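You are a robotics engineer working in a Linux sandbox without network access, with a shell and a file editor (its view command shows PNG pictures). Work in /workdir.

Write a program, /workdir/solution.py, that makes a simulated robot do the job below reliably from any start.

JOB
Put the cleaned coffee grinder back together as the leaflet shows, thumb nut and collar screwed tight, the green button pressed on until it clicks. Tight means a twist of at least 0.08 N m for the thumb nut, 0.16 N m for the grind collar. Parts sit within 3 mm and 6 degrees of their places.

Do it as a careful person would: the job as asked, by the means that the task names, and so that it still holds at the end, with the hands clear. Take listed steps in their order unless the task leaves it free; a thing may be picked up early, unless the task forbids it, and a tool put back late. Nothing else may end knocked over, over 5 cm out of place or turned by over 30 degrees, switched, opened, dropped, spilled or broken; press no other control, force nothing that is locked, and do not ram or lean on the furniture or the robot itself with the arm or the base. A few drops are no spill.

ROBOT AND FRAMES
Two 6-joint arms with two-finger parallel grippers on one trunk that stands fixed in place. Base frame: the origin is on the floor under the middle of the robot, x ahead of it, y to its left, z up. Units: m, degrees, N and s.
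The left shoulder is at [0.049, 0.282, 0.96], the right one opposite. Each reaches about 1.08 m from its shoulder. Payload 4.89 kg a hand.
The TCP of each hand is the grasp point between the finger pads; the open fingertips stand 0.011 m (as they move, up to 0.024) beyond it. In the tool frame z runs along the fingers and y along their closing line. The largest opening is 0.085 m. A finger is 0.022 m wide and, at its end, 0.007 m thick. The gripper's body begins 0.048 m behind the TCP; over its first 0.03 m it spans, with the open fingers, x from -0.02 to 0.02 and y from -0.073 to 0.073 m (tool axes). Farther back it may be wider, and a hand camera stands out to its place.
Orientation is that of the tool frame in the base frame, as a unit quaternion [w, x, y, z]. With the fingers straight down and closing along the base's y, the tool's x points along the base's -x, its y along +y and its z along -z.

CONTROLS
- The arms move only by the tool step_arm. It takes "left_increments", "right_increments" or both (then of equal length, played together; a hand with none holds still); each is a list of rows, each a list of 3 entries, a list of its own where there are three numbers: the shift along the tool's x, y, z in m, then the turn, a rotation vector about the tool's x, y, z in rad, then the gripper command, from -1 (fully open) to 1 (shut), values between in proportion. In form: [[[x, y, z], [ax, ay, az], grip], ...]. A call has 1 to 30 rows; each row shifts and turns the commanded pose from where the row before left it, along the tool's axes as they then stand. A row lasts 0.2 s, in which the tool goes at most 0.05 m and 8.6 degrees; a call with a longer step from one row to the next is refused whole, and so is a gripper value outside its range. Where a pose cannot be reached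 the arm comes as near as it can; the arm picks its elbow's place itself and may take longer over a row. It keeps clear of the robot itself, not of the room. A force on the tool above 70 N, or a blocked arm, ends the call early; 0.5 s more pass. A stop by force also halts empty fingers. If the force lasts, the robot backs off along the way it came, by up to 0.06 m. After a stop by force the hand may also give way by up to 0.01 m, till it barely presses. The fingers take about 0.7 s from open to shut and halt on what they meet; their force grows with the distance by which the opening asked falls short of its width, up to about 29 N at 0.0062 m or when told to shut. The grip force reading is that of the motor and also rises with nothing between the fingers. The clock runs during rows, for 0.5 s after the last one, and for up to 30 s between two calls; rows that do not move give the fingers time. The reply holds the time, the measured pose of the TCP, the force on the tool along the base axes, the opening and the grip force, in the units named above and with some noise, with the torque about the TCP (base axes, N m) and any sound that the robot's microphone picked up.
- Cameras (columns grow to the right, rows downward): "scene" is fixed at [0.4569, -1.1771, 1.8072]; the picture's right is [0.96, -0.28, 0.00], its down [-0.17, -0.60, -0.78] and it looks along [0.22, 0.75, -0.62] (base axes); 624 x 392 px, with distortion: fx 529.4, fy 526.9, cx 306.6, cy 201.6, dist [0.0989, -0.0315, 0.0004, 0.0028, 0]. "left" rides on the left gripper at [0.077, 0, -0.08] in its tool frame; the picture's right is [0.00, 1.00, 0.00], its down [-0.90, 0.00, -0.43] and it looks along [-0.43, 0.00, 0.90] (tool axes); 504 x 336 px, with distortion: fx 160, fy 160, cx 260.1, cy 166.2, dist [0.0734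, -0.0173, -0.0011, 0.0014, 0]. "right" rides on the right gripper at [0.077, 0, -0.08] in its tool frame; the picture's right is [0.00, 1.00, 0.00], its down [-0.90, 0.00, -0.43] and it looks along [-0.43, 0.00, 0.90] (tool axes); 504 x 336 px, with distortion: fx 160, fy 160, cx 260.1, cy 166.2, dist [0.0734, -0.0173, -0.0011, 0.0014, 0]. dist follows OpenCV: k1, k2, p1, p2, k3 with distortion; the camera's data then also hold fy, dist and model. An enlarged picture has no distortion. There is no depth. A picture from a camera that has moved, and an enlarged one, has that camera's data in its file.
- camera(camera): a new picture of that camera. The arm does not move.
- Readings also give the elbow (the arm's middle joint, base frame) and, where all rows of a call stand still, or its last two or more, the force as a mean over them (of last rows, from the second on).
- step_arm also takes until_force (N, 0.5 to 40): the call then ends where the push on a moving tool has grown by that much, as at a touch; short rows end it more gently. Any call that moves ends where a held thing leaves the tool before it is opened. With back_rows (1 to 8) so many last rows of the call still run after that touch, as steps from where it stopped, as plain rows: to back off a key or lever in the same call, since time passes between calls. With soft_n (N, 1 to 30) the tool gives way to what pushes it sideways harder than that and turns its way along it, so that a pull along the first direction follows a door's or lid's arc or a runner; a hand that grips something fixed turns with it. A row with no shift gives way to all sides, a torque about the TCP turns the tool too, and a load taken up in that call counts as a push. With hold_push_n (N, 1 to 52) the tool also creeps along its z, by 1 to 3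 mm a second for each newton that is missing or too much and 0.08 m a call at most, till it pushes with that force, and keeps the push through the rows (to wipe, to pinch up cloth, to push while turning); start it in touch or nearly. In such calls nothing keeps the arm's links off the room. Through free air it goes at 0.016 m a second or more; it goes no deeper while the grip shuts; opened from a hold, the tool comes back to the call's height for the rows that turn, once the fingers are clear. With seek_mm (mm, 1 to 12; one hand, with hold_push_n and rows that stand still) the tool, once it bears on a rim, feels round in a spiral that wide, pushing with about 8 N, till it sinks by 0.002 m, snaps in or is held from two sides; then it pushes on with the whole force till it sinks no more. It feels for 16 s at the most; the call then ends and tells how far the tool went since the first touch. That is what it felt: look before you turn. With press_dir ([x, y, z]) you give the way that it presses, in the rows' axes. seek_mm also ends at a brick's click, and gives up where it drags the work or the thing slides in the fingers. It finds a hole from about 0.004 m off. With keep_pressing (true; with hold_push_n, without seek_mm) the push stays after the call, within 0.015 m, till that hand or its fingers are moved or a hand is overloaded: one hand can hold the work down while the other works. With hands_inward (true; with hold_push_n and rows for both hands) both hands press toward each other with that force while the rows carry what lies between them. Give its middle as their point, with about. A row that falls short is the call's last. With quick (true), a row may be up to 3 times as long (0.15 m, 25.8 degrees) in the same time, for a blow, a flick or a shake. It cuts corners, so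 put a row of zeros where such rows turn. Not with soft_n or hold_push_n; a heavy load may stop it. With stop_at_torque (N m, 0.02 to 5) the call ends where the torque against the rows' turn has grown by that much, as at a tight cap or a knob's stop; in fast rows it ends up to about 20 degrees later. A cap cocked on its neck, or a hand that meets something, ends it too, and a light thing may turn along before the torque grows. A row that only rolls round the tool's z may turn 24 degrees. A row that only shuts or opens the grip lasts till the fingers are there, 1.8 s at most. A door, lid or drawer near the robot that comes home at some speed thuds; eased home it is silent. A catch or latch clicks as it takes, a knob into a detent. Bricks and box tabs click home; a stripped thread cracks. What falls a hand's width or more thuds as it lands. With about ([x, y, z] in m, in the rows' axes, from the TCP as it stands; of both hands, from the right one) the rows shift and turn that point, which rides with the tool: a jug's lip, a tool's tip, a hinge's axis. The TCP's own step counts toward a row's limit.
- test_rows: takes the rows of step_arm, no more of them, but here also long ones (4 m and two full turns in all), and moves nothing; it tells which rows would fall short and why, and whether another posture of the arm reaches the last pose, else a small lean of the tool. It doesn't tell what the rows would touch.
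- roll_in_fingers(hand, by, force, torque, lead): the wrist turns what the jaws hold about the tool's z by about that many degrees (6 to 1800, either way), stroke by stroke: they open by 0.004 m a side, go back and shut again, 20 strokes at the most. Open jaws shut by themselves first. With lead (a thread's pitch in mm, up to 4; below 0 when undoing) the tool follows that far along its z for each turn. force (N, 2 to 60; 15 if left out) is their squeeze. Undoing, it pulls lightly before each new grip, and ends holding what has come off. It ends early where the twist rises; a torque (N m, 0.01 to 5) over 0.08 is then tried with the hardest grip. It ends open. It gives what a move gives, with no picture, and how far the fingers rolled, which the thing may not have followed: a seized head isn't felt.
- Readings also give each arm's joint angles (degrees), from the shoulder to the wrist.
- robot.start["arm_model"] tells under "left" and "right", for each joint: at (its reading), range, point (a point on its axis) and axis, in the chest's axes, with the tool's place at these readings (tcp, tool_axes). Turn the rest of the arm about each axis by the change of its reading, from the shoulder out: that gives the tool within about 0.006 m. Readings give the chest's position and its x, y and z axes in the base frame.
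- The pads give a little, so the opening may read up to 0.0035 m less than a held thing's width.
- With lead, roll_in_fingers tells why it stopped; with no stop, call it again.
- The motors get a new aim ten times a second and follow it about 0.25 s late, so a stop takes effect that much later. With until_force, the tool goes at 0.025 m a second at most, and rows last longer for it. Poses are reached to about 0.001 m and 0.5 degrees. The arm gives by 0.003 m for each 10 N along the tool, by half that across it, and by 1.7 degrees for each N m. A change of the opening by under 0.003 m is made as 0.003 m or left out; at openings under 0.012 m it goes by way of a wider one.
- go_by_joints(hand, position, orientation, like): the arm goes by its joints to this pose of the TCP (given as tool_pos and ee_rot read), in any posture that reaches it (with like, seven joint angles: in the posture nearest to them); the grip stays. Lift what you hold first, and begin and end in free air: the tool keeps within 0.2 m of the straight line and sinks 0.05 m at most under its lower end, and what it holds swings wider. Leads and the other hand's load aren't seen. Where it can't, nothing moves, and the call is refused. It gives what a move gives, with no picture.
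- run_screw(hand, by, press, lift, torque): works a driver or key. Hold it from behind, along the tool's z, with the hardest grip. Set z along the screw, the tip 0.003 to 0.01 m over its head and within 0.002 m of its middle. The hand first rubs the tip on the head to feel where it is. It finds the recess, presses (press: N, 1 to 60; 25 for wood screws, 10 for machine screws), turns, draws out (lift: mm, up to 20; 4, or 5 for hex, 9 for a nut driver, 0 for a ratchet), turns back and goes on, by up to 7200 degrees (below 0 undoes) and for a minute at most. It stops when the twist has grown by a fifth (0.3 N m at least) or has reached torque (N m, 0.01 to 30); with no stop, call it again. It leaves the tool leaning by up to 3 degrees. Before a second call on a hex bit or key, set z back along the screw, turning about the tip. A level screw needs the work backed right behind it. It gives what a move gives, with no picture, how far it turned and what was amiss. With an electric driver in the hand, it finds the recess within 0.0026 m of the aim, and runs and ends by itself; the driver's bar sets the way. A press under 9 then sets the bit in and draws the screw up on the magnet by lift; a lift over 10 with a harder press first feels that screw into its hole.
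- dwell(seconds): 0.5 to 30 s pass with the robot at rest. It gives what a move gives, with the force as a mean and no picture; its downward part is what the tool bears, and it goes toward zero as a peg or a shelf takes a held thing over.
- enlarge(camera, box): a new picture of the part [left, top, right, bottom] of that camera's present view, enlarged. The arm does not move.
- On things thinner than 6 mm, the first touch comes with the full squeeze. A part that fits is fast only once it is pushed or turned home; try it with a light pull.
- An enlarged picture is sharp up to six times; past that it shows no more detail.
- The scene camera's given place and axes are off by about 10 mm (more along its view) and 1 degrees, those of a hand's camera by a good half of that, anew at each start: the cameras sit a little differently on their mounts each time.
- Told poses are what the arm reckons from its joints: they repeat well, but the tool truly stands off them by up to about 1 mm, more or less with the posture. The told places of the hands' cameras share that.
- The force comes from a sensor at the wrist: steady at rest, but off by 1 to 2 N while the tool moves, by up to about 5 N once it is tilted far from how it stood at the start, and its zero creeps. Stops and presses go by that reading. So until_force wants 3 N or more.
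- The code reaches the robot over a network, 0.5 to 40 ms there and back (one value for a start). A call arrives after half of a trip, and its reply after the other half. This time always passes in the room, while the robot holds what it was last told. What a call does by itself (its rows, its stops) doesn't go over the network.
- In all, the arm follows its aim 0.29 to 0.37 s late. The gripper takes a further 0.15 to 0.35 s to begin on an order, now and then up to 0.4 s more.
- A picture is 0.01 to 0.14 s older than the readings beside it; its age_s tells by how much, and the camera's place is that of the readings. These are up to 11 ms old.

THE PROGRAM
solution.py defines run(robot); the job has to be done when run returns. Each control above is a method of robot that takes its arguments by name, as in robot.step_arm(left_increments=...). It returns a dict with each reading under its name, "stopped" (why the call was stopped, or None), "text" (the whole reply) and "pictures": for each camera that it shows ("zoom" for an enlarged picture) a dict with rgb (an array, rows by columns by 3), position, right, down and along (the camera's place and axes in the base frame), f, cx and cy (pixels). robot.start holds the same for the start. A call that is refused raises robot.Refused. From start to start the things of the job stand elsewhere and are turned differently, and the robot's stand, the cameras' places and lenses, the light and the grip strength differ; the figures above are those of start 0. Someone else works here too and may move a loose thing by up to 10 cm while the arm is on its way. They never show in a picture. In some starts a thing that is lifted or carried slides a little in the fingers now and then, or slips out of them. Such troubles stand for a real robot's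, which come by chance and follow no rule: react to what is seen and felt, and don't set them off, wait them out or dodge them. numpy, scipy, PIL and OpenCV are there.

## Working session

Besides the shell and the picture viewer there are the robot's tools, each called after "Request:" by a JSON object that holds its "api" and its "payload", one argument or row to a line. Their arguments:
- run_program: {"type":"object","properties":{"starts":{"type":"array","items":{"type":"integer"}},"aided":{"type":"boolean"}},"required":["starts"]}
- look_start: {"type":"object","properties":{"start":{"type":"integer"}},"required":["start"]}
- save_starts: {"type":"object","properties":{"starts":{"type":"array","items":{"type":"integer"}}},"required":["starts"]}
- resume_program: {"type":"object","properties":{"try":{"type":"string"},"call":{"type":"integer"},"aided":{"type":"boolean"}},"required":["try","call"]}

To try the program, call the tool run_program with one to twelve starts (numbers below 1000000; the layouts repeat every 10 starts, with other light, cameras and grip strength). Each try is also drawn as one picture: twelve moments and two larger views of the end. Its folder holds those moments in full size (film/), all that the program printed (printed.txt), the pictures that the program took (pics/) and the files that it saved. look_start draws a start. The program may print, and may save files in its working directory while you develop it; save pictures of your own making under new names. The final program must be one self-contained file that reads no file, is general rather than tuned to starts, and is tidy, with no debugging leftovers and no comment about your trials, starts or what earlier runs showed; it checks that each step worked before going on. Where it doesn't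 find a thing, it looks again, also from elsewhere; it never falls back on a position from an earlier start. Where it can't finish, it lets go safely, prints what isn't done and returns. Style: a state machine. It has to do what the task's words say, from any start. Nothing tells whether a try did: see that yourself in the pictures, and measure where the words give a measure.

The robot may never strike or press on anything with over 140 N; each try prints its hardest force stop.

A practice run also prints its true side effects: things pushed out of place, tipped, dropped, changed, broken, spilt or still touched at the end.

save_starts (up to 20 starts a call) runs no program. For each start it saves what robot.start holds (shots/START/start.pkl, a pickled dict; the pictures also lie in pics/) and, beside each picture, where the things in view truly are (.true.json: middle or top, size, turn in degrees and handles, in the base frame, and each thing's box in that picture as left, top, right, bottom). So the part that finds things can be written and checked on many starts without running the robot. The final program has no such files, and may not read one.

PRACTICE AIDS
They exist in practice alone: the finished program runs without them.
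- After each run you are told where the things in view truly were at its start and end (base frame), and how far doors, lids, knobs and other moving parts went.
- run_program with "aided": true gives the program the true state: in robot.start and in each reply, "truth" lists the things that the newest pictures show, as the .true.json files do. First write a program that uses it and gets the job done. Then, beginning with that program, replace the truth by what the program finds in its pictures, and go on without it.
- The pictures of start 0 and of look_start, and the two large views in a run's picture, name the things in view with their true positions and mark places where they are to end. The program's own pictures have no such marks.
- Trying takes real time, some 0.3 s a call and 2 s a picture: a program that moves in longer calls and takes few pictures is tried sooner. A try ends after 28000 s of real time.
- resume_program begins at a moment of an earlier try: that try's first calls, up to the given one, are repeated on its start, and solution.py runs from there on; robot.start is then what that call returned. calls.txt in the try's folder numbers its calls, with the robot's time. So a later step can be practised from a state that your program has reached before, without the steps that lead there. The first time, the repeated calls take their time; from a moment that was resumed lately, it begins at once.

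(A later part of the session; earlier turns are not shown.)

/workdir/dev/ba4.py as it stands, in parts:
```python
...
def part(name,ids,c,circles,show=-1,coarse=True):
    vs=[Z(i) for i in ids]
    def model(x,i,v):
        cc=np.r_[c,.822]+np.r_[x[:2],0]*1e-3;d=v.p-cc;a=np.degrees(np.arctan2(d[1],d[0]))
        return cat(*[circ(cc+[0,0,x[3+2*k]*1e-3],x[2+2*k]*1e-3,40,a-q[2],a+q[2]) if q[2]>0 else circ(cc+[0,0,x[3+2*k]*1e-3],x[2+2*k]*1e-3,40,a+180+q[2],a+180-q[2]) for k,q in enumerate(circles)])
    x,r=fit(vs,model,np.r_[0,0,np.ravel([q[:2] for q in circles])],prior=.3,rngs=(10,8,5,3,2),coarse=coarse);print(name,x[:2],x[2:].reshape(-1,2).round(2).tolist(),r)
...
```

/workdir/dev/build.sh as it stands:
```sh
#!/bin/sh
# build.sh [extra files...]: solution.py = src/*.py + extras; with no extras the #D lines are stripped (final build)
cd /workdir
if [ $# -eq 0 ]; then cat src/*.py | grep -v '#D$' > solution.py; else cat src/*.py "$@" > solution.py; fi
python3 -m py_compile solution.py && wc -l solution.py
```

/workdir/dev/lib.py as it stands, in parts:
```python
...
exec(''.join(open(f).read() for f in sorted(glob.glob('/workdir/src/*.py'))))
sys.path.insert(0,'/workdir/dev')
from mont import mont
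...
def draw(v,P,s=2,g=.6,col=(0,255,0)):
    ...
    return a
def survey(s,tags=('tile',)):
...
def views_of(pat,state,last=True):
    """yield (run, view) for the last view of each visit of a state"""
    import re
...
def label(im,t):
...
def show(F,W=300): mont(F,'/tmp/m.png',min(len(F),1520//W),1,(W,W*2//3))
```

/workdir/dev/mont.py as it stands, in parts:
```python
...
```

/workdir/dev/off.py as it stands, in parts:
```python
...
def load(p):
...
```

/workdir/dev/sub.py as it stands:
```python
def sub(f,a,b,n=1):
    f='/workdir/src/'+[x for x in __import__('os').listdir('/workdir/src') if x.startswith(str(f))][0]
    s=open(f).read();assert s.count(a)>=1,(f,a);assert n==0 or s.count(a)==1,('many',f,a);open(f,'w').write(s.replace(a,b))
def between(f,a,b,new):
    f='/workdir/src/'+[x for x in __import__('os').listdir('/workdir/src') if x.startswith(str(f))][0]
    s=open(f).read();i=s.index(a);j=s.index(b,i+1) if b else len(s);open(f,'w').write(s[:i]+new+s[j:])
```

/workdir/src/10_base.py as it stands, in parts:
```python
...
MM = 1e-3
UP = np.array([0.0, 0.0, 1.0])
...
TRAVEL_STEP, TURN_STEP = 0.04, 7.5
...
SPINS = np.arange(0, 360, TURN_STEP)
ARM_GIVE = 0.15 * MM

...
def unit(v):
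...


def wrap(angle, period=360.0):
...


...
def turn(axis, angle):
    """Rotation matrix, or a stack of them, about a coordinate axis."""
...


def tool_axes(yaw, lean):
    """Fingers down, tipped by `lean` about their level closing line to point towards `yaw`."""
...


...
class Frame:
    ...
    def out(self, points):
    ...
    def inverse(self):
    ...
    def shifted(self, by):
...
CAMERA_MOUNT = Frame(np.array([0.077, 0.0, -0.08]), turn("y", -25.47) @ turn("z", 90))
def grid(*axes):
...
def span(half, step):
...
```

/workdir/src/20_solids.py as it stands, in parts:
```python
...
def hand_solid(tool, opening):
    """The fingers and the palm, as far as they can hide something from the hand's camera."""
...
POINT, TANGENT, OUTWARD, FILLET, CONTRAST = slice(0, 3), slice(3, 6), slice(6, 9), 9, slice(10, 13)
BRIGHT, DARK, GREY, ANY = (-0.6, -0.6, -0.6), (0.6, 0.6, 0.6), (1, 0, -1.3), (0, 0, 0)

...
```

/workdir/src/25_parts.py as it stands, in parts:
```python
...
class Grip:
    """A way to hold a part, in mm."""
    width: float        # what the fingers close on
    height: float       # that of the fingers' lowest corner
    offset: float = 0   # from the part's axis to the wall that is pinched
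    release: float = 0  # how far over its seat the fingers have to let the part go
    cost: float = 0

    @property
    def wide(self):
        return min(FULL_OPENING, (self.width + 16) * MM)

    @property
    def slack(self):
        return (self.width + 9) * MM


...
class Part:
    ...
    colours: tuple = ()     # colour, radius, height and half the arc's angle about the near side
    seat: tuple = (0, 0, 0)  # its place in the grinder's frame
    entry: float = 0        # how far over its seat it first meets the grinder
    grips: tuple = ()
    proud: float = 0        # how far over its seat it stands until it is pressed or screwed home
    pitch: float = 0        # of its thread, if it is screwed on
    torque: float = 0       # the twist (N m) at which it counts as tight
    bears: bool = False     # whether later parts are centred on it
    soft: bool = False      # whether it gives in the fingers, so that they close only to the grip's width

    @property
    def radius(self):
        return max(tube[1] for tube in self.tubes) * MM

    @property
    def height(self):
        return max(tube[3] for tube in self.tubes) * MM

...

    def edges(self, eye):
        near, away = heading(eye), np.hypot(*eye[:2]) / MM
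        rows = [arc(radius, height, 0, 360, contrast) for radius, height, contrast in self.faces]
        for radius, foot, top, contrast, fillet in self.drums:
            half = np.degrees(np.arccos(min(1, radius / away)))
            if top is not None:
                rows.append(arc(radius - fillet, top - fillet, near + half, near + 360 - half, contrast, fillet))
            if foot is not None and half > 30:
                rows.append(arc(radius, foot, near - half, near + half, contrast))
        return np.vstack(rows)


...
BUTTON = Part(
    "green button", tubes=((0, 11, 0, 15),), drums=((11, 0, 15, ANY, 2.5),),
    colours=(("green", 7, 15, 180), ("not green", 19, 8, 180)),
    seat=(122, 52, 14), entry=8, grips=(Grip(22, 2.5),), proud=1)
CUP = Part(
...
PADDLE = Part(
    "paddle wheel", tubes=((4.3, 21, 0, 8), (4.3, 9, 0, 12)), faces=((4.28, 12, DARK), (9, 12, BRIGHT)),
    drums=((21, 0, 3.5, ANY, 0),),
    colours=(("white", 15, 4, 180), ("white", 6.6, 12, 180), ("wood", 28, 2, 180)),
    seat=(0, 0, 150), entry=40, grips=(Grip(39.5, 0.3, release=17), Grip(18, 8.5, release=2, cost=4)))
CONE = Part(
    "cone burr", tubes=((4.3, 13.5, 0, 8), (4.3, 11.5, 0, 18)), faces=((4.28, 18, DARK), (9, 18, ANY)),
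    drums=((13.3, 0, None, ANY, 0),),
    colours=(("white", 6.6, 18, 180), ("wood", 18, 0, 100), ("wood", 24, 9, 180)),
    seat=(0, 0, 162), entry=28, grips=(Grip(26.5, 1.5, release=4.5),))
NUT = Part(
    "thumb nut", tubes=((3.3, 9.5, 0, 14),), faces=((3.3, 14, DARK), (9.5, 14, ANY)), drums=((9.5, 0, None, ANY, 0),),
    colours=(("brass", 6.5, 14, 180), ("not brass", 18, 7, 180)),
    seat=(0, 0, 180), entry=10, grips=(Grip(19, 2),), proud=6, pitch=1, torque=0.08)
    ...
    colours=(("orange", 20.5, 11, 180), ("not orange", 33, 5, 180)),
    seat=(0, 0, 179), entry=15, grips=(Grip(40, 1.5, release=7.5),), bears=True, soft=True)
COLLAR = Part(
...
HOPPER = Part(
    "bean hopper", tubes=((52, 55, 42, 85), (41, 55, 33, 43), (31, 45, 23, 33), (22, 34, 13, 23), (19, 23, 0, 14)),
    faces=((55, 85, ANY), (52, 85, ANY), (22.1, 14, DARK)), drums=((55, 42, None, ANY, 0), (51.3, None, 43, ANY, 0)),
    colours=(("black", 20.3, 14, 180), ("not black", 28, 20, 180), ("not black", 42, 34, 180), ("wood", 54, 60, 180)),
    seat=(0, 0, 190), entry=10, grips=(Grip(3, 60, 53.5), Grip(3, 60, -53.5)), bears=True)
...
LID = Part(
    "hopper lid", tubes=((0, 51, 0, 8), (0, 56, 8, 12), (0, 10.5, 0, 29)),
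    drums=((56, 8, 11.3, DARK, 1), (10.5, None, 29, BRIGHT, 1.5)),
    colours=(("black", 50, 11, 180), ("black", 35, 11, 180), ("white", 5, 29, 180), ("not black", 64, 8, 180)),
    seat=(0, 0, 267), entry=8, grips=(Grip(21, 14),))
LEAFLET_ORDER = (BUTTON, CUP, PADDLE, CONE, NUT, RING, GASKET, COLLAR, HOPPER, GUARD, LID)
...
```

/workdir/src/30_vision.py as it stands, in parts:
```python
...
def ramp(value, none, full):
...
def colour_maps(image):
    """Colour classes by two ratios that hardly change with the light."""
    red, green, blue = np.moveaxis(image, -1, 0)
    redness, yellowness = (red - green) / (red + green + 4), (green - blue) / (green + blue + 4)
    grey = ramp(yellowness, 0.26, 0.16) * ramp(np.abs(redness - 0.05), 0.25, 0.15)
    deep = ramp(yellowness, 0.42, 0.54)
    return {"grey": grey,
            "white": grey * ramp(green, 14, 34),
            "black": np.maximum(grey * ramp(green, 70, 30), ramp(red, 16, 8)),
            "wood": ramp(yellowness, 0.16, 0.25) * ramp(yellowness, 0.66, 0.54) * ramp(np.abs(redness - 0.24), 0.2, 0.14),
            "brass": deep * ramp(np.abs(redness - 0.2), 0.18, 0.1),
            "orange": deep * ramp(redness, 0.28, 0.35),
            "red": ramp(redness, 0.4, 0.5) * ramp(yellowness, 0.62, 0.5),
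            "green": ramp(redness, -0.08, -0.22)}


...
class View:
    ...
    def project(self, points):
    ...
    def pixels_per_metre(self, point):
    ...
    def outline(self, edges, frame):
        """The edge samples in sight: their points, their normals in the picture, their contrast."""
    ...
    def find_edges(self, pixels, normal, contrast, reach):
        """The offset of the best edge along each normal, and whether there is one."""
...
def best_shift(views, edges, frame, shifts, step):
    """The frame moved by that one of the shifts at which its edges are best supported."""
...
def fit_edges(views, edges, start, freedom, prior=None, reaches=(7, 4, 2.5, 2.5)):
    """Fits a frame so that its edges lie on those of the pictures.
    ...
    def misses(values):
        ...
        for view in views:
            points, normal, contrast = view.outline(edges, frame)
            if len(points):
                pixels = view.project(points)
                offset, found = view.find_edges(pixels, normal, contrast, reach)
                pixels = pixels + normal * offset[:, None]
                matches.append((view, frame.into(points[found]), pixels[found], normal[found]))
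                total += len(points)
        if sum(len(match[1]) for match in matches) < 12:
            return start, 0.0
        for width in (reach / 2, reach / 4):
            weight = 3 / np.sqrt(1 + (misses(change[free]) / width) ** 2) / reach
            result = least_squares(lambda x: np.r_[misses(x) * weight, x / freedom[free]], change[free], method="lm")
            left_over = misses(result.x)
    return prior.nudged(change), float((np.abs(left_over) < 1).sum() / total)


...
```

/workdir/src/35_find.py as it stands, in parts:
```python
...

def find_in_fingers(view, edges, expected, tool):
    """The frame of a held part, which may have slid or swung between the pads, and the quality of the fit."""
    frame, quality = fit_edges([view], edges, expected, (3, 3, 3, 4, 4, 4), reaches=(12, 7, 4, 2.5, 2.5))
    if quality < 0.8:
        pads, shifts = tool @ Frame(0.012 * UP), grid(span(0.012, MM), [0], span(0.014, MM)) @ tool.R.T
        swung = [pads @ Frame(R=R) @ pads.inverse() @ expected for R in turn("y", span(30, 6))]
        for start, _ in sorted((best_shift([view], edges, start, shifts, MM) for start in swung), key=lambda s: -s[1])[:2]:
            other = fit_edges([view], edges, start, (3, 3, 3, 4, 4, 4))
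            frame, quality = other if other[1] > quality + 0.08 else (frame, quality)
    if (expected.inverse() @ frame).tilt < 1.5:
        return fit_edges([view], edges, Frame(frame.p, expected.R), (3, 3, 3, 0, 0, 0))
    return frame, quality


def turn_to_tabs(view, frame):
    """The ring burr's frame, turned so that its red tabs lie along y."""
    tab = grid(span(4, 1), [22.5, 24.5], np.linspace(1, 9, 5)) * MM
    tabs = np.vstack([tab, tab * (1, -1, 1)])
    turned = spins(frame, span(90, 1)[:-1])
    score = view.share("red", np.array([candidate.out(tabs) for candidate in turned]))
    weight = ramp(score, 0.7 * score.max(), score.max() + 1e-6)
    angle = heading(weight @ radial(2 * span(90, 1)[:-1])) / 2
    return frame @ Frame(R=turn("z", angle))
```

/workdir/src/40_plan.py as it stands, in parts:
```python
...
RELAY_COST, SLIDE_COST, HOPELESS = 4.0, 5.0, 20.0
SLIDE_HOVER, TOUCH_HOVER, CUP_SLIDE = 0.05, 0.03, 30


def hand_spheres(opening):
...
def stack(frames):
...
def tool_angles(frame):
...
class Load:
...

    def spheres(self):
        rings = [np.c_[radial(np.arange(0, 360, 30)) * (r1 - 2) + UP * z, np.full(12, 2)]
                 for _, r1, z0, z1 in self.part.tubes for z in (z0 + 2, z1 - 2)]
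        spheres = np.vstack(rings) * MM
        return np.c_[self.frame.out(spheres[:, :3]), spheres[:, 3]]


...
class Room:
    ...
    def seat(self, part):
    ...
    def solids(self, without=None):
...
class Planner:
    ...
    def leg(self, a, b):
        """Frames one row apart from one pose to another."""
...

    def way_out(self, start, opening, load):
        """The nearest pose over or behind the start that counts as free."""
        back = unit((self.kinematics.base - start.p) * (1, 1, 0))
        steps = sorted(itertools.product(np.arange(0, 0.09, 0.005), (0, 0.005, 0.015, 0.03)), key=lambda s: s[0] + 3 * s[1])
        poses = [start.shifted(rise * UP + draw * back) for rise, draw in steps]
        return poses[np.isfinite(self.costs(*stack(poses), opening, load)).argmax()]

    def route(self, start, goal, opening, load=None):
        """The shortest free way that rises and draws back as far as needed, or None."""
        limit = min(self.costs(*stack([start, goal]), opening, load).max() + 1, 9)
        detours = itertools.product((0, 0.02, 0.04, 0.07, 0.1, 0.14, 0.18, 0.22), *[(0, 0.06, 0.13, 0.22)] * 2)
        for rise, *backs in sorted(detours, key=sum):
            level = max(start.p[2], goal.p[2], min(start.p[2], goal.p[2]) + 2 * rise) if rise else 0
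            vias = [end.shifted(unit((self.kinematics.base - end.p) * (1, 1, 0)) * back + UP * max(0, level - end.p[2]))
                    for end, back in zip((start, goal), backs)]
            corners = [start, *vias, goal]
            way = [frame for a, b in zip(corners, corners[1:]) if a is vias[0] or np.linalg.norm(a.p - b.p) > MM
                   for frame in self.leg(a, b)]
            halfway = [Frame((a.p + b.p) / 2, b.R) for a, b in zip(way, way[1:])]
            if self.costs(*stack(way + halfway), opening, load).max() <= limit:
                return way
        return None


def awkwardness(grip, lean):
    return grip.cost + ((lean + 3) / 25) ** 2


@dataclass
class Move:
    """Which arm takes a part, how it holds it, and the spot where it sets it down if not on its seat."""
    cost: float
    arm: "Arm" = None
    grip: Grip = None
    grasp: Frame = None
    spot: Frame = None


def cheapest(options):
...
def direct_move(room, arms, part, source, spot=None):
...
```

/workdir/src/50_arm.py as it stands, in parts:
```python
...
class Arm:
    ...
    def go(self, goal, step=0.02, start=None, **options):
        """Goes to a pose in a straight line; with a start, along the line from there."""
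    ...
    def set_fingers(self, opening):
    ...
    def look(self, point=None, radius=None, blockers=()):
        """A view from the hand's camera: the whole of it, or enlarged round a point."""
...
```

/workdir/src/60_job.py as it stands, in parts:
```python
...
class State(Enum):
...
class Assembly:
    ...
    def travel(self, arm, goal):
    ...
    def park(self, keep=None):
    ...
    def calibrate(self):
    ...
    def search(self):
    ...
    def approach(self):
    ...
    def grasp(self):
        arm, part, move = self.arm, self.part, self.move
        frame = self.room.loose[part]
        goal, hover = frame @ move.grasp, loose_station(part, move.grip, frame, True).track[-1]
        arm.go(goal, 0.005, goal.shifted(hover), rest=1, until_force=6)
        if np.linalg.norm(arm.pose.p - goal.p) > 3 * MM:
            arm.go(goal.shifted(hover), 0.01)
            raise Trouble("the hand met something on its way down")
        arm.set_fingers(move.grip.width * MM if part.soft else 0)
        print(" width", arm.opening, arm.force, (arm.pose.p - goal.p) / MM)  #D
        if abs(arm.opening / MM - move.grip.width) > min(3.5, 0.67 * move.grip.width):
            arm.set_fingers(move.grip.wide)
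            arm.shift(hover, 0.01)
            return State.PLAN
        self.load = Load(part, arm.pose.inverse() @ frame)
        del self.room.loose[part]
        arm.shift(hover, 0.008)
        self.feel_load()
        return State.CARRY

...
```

```bash
cd /workdir/dev; cat > /tmp/e.py <<'EOF'
import sys;sys.path.insert(0,'/workdir/dev')
from sub import *
sub(20,'BRIGHT, DARK, GREY, ANY = (-0.6, -0.6, -0.6), (0.6, 0.6, 0.6), (1, 0, -1.3), (0, 0, 0)','BRIGHT, DARK, GREY, GREEN, ANY = (-0.6, -0.6, -0.6), (0.6, 0.6, 0.6), (1, 0, -1.3), (1, -1.2, 0.2), (0, 0, 0)')
sub(25,'(11, 0, 15, ANY, 2.5)','(11, 0, 15, GREEN, 2.5)')
sub(25,'''    cost: float = 0

''','''    squash: float = 0   # by how much a soft part gives
    cost: float = 0

''')
sub(25,'(self.width + 16) * MM','(self.width + self.squash + 16) * MM')
sub(25,'(self.width + 9) * MM','(self.width + self.squash + 9) * MM')
sub(25,'release=7.5),), bears=True, soft=True)','release=7.5, squash=10),), bears=True)')
sub(25,'''    soft: bool = False      # whether it gives in the fingers, so that they close only to the grip's width
''','')
sub(25,'seat=(0, 0, 267)','seat=(0, 0, 268)')
sub(25,'seat=(122, 52, 14)','seat=(121.5, 52, 14)')
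sub(25,'''(("brass", 6.5, 14, 180), ("not brass", 18, 7, 180))''','''(("vivid", 6.5, 14, 180), ("not vivid", 18, 7, 180))''')
sub(30,'''            "brass": deep * ramp(np.abs(redness - 0.2), 0.18, 0.1),
''','''            "vivid": np.maximum(deep * ramp(redness, 0.02, 0.1), ramp(redness, 0.38, 0.48)),
''')
between(40,'    def edges(self, eye):\n        rows, across','    def spheres(self):\n        rings','''    def edges(self, eye):
        rows, across = self.part.edges(eye), self.frame.R[1]
        squash = 0.9 * self.part.grips[0].squash * MM / (2 * self.part.radius)
        rows[:, POINT] -= np.outer(rows[:, POINT] @ across * squash, across)
        return rows

''')
between(40,'    def way_out','def awkwardness','''    def way_out(self, start, opening, load):
        """The nearest pose over or behind the start that counts as free."""
        back = unit((self.kinematics.base - start.p) * (1, 1, 0))
        steps = sorted(itertools.product(np.arange(0, 0.09, 0.005), (0, 0.005, 0.015, 0.03)), key=lambda s: s[0] + 3 * s[1])
        poses = [start.shifted(rise * UP + draw * back) for rise, draw in steps]
        return poses[np.isfinite(self.costs(*stack(poses), opening, load)).argmax()]

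    def retreat(self, start, opening, load):
        """Poses half a row apart that lead up and then back into the open, as far as the way is free."""
        back, slopes = unit((self.kinematics.base - start.p) * (1, 1, 0)), np.linspace(0, np.pi / 2, 7)
        steps = (np.outer(np.cos(slopes), UP) + np.outer(np.sin(slopes), back)) * TRAVEL_STEP / 2
        poses = [start]
        while poses[-1].p[2] < OPEN_HEIGHT or (self.kinematics.base - poses[-1].p) @ back > 0.45:
            options = [poses[-1].shifted(step) for step in steps]
            costs = self.costs(*stack(options), opening, load) + slopes * (0.3 if poses[-1].p[2] < OPEN_HEIGHT else -0.3)
            if not np.isfinite(costs.min()):
                break
            poses.append(options[costs.argmin()])
        return poses

    def route(self, start, goal, opening, load=None):
        """The shortest free way, or None. It crosses over the tops of the loose parts if it can."""
        def length(pair):
            a, b = ups[pair[0]].p, downs[pair[1]].p
            low = max(self.room.counter + CROSSING_HEIGHT - min(a[2], b[2]), 0) * (np.linalg.norm((a - b)[:2]) > 0.05)
            return sum(pair) * TRAVEL_STEP / 2 + np.linalg.norm(a - b) + 5 * low

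        limit = min(self.costs(*stack([start, goal]), opening, load).max() + 1.5, 9)
        ups, downs = (self.retreat(end, opening, load) for end in (start, goal))
        for up, down in sorted(itertools.product(range(0, len(ups), 2), range(0, len(downs), 2)), key=length):
            across = self.leg(ups[up], downs[down])
            halfway = [Frame((a.p + b.p) / 2, b.R) for a, b in zip([ups[up], *across], across)]
            if self.costs(*stack(across + halfway), opening, load).max() <= limit:
                return ups[2:up + 1:2] + across + downs[:down:2][::-1]
        return None


''')
sub(40,'SLIDE_HOVER, TOUCH_HOVER, CUP_SLIDE = 0.05, 0.03, 30\n','SLIDE_HOVER, TOUCH_HOVER, CUP_SLIDE = 0.05, 0.03, 30\nCROSSING_HEIGHT, OPEN_HEIGHT = 0.12, 1.19\n')
between(35,'def find_in_fingers','def turn_to_tabs','''def locate(view, edges, expected, shifts, tilted, freedom):
    """A frame and the quality of its fit: the expected one, unless a shifted or a tilted one is clearly better."""
    frame, quality = fit_edges([view], edges, expected, (1, 1, 1, 0, 0, 0), reaches=(9, 5, 3, 3))
    for starts, free in (([expected], (*freedom[:3], 0, 0, 0)), (tilted, freedom)):
        if starts and quality < 0.86:
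            start, _ = max((best_shift([view], edges, start, shifts, 1.5 * MM) for start in starts), key=lambda s: s[1])
            other = fit_edges([view], edges, start, free, reaches=(9, 5, 3, 3))
            frame, quality = other if other[1] > quality + 0.14 else (frame, quality)
    return frame, quality


def locate_in_fingers(view, load):
    """The frame of a held part, which may have slid or swung between the pads. The view is in the tool frame."""
    pads = Frame(0.012 * UP)
    swung = [pads @ Frame(R=R) @ pads.inverse() @ load.frame for R in turn("y", span(36, 6))]
    shifts = grid(span(0.018, 1.5 * MM), [0], span(0.024, 1.5 * MM))
    return locate(view, load.edges, load.frame, shifts, swung, (3, 1, 3, 0.5, 4, 0.5))


def locate_on_seat(view, part, seat):
    """The frame of a part that has been let go over its seat: it may be stuck or cocked."""
    middle = seat @ Frame(UP * part.height / 3)
    tilts = [turn("z", way) @ turn("y", tilt) @ turn("z", -way) for way in range(0, 360, 45) for tilt in (8, 18)]
    shifts = grid(*[span(8 * MM, 2 * MM)] * 2, np.arange(0, 0.025, 3 * MM))
    return locate(view, part.edges, seat, shifts, [middle @ Frame(R=R) @ middle.inverse() @ seat for R in tilts],
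                  (3, 3, 3, 4, 4, 0))


''')
sub(30,'''            weight = 3 / np.sqrt(1 + (misses(change[free]) / width) ** 2) / reach
''','''            weight = 3 / np.sqrt(1 + (misses(change[free]) / width) ** 2) / reach / tolerance ** WP
''')
sub(30,'''        if sum(len(match[1]) for match in matches) < 12:
            return start, 0.0
''','''        if sum(len(match[1]) for match in matches) < 12:
            return start, 0.0
        tolerance = np.concatenate([np.full(len(local), max(1, MODEL_ERROR * view.pixels_per_metre(frame.out(local[0]))))
                                    for view, local, _, _ in matches])
''')
sub(30,'(np.abs(left_over) < 1)','(np.abs(left_over) < tolerance)')
sub(10,'ARM_GIVE = 0.15 * MM','ARM_GIVE, MODEL_ERROR = 0.15 * MM, 0.3 * MM\nWP=1')
EOF
python3 /tmp/e.py; cat > t_loc.py <<'EOF'
from lib import *
import lib,collections
pat=sys.argv[1];D=collections.defaultdict(list)
for a in sys.argv[2:]: exec(a,vars(lib))
for v in views_of(pat,'align:|check:|set_down'):
    j=v.job;part=j.part;T=v.truth[part.name];t=v.d['truth'][{'green button':'start button'}.get(part.name,part.name)];c=np.array(t['centre']);t0=time.time()
    if 'check' in v.d['state']:
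        v.blockers+=j.room.solids(part);f,q=locate_on_seat(v,part,j.room.seat(part));k='seat';d=(f.p-j.room.seat(part).p)/MM
    else:
        v.camera=Frame(*v.d['mount']);v.blockers=[hand_solid(Frame(),v.d['opening'])];f,q=locate_in_fingers(v,j.load);d=(f.p-j.load.frame.p)/MM;f=v.tool@f;k='hand'
    e=(f.out(UP*part.height/2)-c)/MM;row=[np.hypot(*e[:2]),e[2],f.tilt-t['tilt'],q,time.time()-t0]
    if row[0]>2 or abs(row[1])>2.5 or abs(row[2])>2.5 or q<.55: print('!',k,v.tag,part.name,'err',e.round(1),'moved',d.round(1),'tilt',round(f.tilt),t['tilt'],'q',round(q,2))
    else: D[k,part.name].append(row)
for k,v in sorted(D.items()):
    v=np.array(v);print(f'{k[0]} {k[1]:14s}{len(v):3d} xy {v[:,0].mean():.1f} z {v[:,1].mean():.1f}+-{v[:,1].std():.1f} q {v[:,3].min():.2f} {v[:,3].mean():.2f} t {v[:,4].max():.1f}')
EOF
python3 t_loc.py '019*'
```

```text
! hand 21:33 green button err [-0.8  0.7  1.9] moved [ 0.8 -0.2 -1.5] tilt 0 7 q 0.93
! hand 21:37 green button err [0.3 1.6 3.4] moved [ 0.8 -0.2 -1.5] tilt 0 11 q 0.85
! hand 21:46 green button err [0.3 0.9 4.6] moved [ 0.3 -0.1 -1.1] tilt 0 11 q 0.62
! hand 21:76 grounds cup err [-2.4  2.1 -0.3] moved [0. 0. 0.] tilt 0 5 q 0.83
! seat 21:84 grounds cup err [27.5  1.2 -2.9] moved [-0.4 -0.3 -1.9] tilt 0 0 q 0.2
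! hand 22:33 green button err [ 0.1 -0.6  1.7] moved [ 0.6 -0.3 -1.4] tilt 0 7 q 0.98
! hand 22:38 green button err [ 0.4 -1.3  3.4] moved [ 1.3  0.2 -2.2] tilt 0 10 q 0.93
! hand 22:42 green button err [-0.  -0.9  2.9] moved [ 0.   0.  -0.1] tilt 0 6 q 0.95
! hand 22:78 grounds cup err [-1.   0.8 -0.4] moved [ 0. -0. -0.] tilt 0 3 q 0.85
! seat 22:86 grounds cup err [ 2.1 -2.7  1.5] moved [-5.6 -3.7  1.9] tilt 7 0 q 0.64
! hand 23:33 green button err [-0.6  0.3  0.9] moved [ 0.6 -0.3 -1.3] tilt 0 6 q 0.87
! seat 23:321 finger guard err [-0.7  0.9 -1.5] moved [ 0.5  0.3 -1.9] tilt 0 0 q 0.54
! hand 24:33 green button err [0.6 1.1 0.5] moved [ 0.8 -0.2 -1.4] tilt 0 4 q 0.91
! hand 24:225 ring burr err [ 1.5  1.7 -0.9] moved [ 0.2  0.  -0.3] tilt 0 1 q 0.87
! hand 24:334 finger guard err [ 2.1 -0.4  3.6] moved [ 2.7 -0.6 -3.4] tilt 0 1 q 0.63
! hand 27:267 gasket err [ 0.   0.2 -0.1] moved [-0.  -1.2  0.4] tilt 0 0 q 0.53
! hand 27:271 gasket err [-0.1 -0.4  0.2] moved [-0.2 -0.6  0.2] tilt 1 16 q 0.61
! hand 27:286 grind collar err [-5.9  6.3 13. ] moved [ 15.2  -0.2 -12.1] tilt 39 0 q 0.82
! hand 29:59 green button err [-0.3 -1.  -2.6] moved [-0.5 -0.2  3.4] tilt 13 6 q 0.96
! hand 29:63 green button err [-0.3 -1.4 -0.4] moved [-0.6 -0.   0.6] tilt 0 10 q 0.81
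! seat 29:108 grounds cup err [1.  3.9 6.2] moved [3.1 6.7 6.3] tilt 6 0 q 0.87
hand bean hopper     3 xy 0.8 z -0.6+-0.3 q 0.73 0.79 t 0.5
hand cone burr       5 xy 0.8 z 0.2+-0.3 q 0.68 0.88 t 0.4
hand finger guard    1 xy 0.5 z 0.0+-0.0 q 0.58 0.58 t 0.2
hand gasket          2 xy 0.4 z -0.1+-0.1 q 0.65 0.76 t 0.4
hand green button   11 xy 0.4 z 0.4+-0.5 q 0.80 0.94 t 0.2
hand grind collar    2 xy 0.9 z -0.4+-0.0 q 0.64 0.66 t 0.3
hand grounds cup     9 xy 0.5 z 0.0+-0.4 q 0.67 0.81 t 0.4
hand hopper lid      2 xy 0.7 z -1.0+-0.3 q 0.84 0.87 t 0.2
hand paddle wheel    7 xy 0.8 z -0.0+-0.3 q 0.76 0.87 t 0.5
hand ring burr       3 xy 0.6 z 0.3+-0.3 q 0.74 0.83 t 0.5
hand thumb nut       4 xy 0.9 z 0.9+-0.2 q 0.80 0.92 t 0.4
seat bean hopper     2 xy 1.1 z -0.1+-0.1 q 0.88 0.89 t 0.0
seat cone burr       5 xy 0.8 z 0.5+-0.5 q 0.80 0.90 t 0.5
seat finger guard    1 xy 1.3 z -0.8+-0.0 q 0.59 0.59 t 0.3
seat gasket          3 xy 0.8 z 0.9+-0.3 q 0.90 0.94 t 0.4
seat green button   10 xy 0.8 z -0.1+-0.4 q 0.72 0.85 t 0.3
seat grind collar    2 xy 1.1 z -0.5+-0.1 q 0.64 0.67 t 0.4
seat grounds cup     5 xy 0.9 z 1.0+-0.7 q 0.70 0.74 t 0.4
seat hopper lid      2 xy 1.0 z -0.9+-0.0 q 0.93 0.94 t 0.0
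seat paddle wheel    6 xy 1.0 z 1.1+-0.4 q 0.87 0.93 t 0.0
seat ring burr       4 xy 1.0 z -0.1+-0.2 q 0.78 0.81 t 0.7
seat thumb nut       4 xy 0.7 z 0.1+-0.2 q 0.94 0.96 t 0.0
```

```bash
cd /workdir/dev; cat >> lib.py <<'EOF'
def matched(v,edges,frame,g=.4):
    P,N,C=v.outline(edges,frame);U=v.project(P);o,f=v.find_edges(U,N,C,3);a=draw(v,[],1,g)
    for u,ok in zip(U,f&(abs(o)<1.3)): cv2.circle(a,tuple(np.round(u).astype(int).tolist()),1,(0,255,0) if ok else (0,0,255),-1)
    return a
EOF
cat > /tmp/t.py <<'EOF'
import sys;sys.path.insert(0,'/workdir/dev')
from lib import *
F=[]
for v in list(views_of('019*2[34]','(align|check):(finger|grind)'))+list(views_of('019*27','align:(gasket|grind)'))[::2]+list(views_of('019*2[34]','approach:finger')):
    j=v.job;s=v.d['state'][:2];E=j.load.edges if s=='al' else j.part.edges
    f=v.tool@j.load.frame if s=='al' else j.room.seat(j.part) if s=='ch' else j.room.loose[j.part]
    f,q=fit_edges([v],E,f,(1,1,.1,0,0,0));F.append(label(matched(v,E,f)[18:318,27:477].copy(),v.tag))
show(F,376)
EOF
python3 /tmp/t.py
```

```text
(no output)
```

View /tmp/m.png

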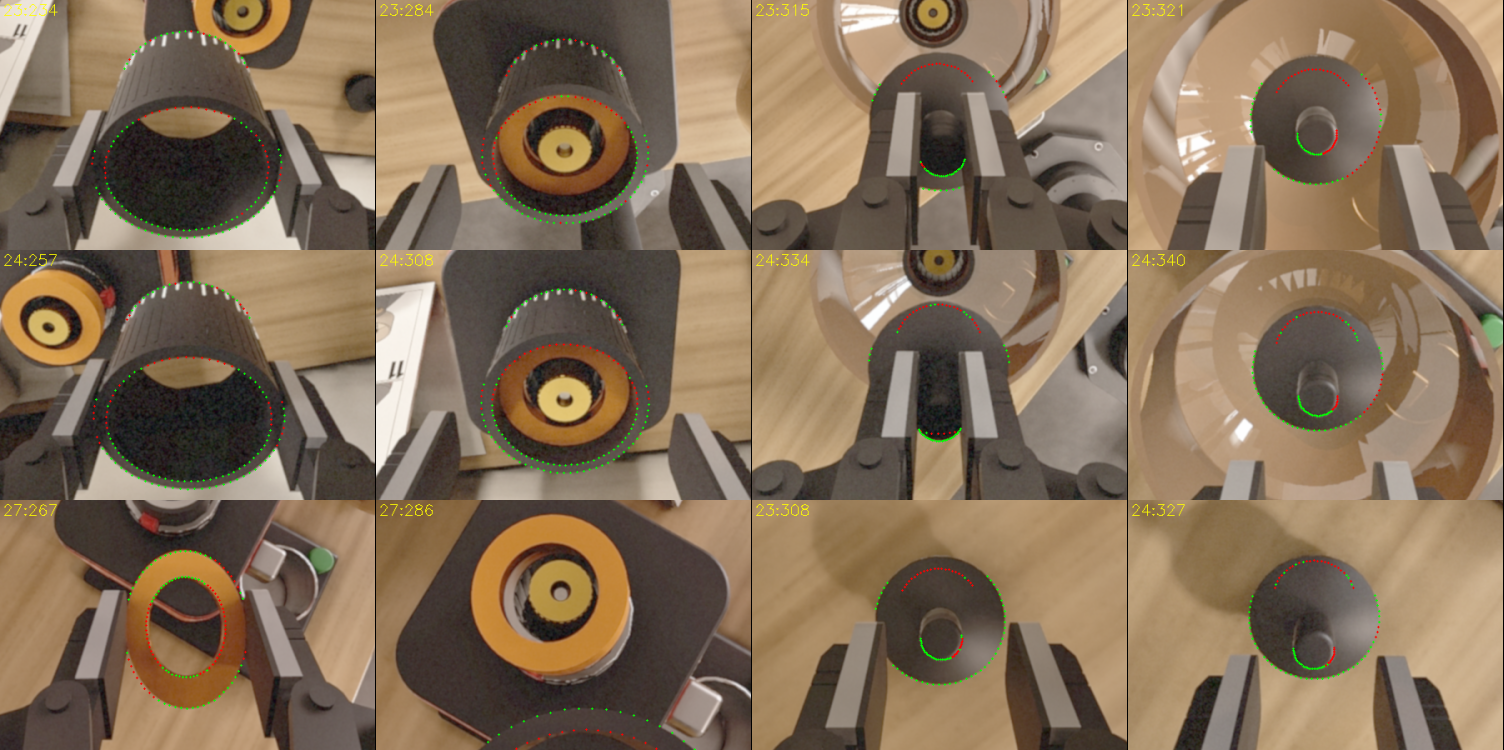

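```bash
cd /workdir/dev; cat > /tmp/e.py <<'EOF'
import sys;sys.path.insert(0,'/workdir/dev')
from sub import *
sub(60,'if part.soft else 0','if move.grip.squash else 0')
EOF
python3 /tmp/e.py; cd ..; cat > /tmp/x.py <<'EOF'
def _HOOK(job):
    job.visits[State.CALIBRATE,None]=job.visits[State.SURVEY,None]=1
    job.calibrate();job.survey();job.visits[State.SEARCH,None]=1;job.search();room=job.room;job.park()
    for arm,other in (job.arms,job.arms[::-1]):
        s=arm.outward;P=np.array([.52,.05*s,1.08]);R=tool_axes(90*s,75);cam=P-[0,.2*s,0]
        view=Frame(cam-R@CAMERA_MOUNT.p,R);other.set_fingers(.085);home=other.pose;other.go(view,.04,rest=2)
        job.park=lambda keep=None:None
        for part in LEAFLET_ORDER:
            if (part in (PADDLE,NUT,HOPPER,LID,CONE))!=(s<0): continue
            try:
                job.part=part;f=room.loose[part];job.move=direct_move(room,[arm],part,f,f)
                for k in range(3):
                    if job.approach() is State.GRASP: break
                    f=room.loose[part];job.move=direct_move(room,[arm],part,f,f)
                f=room.loose[part];job.grasp();back=arm.pose;L=job.load.frame
                pose=(Frame(P-UP*part.height/2,(back@L).R)@L.inverse());pose=pose.swung(P,wrap(-90*s-tool_angles(pose)[0]))
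                job.travel(arm,pose);r=1.25*max(part.radius,part.height/2)+.004;job.robot.state='show:'+part.name
                def shot():
                    job.held=arm.pose@L;other.look(P,r)
                shot()
                for a in (25,55):
                    arm.go(Frame(P,turn('x',-a*s))@Frame(-P)@pose,.03,rest=2);shot()
                arm.go(pose,.03);job.travel(arm,back);arm.go(f@L.inverse(),.006,until_force=5);arm.set_fingers(job.move.grip.wide);job.load=None;room.loose[part]=f;arm.go(back)
            except Trouble as t:
                print('TROUBLE',part.name,t);job.load=None;arm.set_fingers(.085)
        other.go(home,.04);del job.park;job.park()
EOF
dev/build.sh dev/rec.py /tmp/x.py
```

```text
1759 solution.py
```

Request:
{"api": "run_program", "payload": {
  "starts": [3],
  "aided": true
}}

```text
start 3: the program ran to its end; ended at 432 s after 222 calls; force stops 0; side effects: none; picture: runs/020_start3/film.png
truly, at the start (base frame, m): grinder body middle [0.736, -0.103, 0.917], turned -98.0 degrees; paddle wheel middle [0.943, -0.124, 0.828], turned -55.0 degrees; cone burr middle [0.801, 0.029, 0.831], turned -63.0 degrees; ring burr middle [0.92, 0.197, 0.835], turned 102.0 degrees; gasket middle [0.771, 0.264, 0.827], turned -87.0 degrees; bean hopper middle [0.674, -0.278, 0.864], turned -85.0 degrees; finger guard middle [0.936, 0.083, 0.849], turned 27.0 degrees; hopper lid middle [0.62, -0.617, 0.836], turned 76.0 degrees; grounds cup middle [0.905, 0.333, 0.857], turned -126.0 degrees; thumb nut middle [0.626, -0.383, 0.829], turned 29.0 degrees; grind collar middle [0.652, 0.098, 0.847], turned -73.0 degrees; start button middle [0.728, 0.167, 0.829], turned 28.0 degrees
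truly, at the end (base frame, m): grinder body middle [0.736, -0.103, 0.917], turned -98.0 degrees; paddle wheel middle [0.943, -0.125, 0.828], turned -55.0 degrees; cone burr middle [0.801, 0.029, 0.831], turned -64.0 degrees; ring burr middle [0.92, 0.197, 0.835], turned 102.0 degrees; gasket middle [0.768, 0.26, 0.827], turned -86.0 degrees; bean hopper middle [0.673, -0.277, 0.864], turned -85.0 degrees; finger guard middle [0.936, 0.083, 0.849], turned 27.0 degrees; hopper lid middle [0.62, -0.616, 0.836], turned 76.0 degrees; grounds cup middle [0.906, 0.333, 0.857], turned -126.0 degrees; thumb nut middle [0.625, -0.383, 0.829], turned 26.0 degrees; grind collar middle [0.652, 0.097, 0.847], turned -74.0 degrees; start button middle [0.728, 0.167, 0.829], turned 28.0 degrees
truly, parts that move: top workshop drawer slides from 0 (shut) to 306 (open) mm: 0 at the start, 0 to 0 on the way, 0 at the end; top plan drawer slides from 0 (shut) to 306 (open) mm: 0 at the start, 0 to 0 on the way, 0 at the end; third workshop drawer slides from 0 (shut) to 306 (open) mm: 0 at the start, 0 to 0 on the way, 0 at the end; third plan drawer slides from 0 (shut) to 306 (open) mm: 0 at the start, 0 to 0 on the way, 0 at the end; top guest drawer slides from 0 (shut) to 306 (open) mm: 0 at the start, 0 to 0 on the way, 0 at the end; third guest drawer slides from 0 (shut) to 306 (open) mm: 0 at the start, 0 to 0 on the way, 0 at the end; top spare drawer slides from 0 (shut) to 306 (open) mm: 0 at the start, 0 to 0 on the way, 0 at the end
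last show:hopper lid calls 222 time 431.9 cpu 30
```

```bash
cd /workdir; grep -E "TROUBLE|left the|Error|short" runs/020*/log.txt | cut -c1-200; python3 - <<'EOF'
import sys;sys.path.insert(0,'/workdir/dev')
from lib import *
V=list(views_of('020*','show',False));F=[label(draw(v,[],1,.45),v.tag) for i,v in enumerate(V) if i%3!=1];print(len(F));show(F,252)
EOF
```

```text
22
```

```bash
cd /workdir; wc -l src/* dev/*.py
```

```text
   138 src/10_base.py
    93 src/20_solids.py
   195 src/25_parts.py
   181 src/30_vision.py
   144 src/35_find.py
   373 src/40_plan.py
    90 src/50_arm.py
   423 src/60_job.py
    14 dev/ba1.py
    29 dev/ba2.py
    51 dev/ba3.py
    40 dev/ba4.py
    70 dev/ba5.py
    38 dev/base.py
    25 dev/collect.py
    76 dev/lib.py
    16 dev/mont.py
    11 dev/moves.py
    64 dev/off.py
     7 dev/pics.py
     9 dev/pp.py
    96 dev/rec.py
     8 dev/resume.py
    18 dev/stats.py
    16 dev/stitch.py
     6 dev/sub.py
    18 dev/t_cal.py
    18 dev/t_col.py
     9 dev/t_fg.py
    20 dev/t_find.py
    15 dev/t_gr.py
    15 dev/t_loc.py
    12 dev/t_plan.py
    22 dev/t_shift.py
    17 dev/t_tight.py
    13 dev/t_touch.py
  2390 total
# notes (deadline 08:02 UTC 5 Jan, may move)
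Leaflet order: button(pin on base) , cup (slide between rails under spout), paddle, cone, nut(screw), ring burr (tabs in slots), gasket, collar(screw), hopper, guard, lid
UR5e arms, bases (0.06,+-0.42,0.96); reach is tight -> leaning grasps (about closing axis) + planner. Counter z=0.822. Body front = (sin yaw,-cos yaw); layouts 0,5,8,9 face away.
dev/mont.py OUT COLS files... (env W,G) makes montages. keep/003 = close-ups of all parts (start 1).
```

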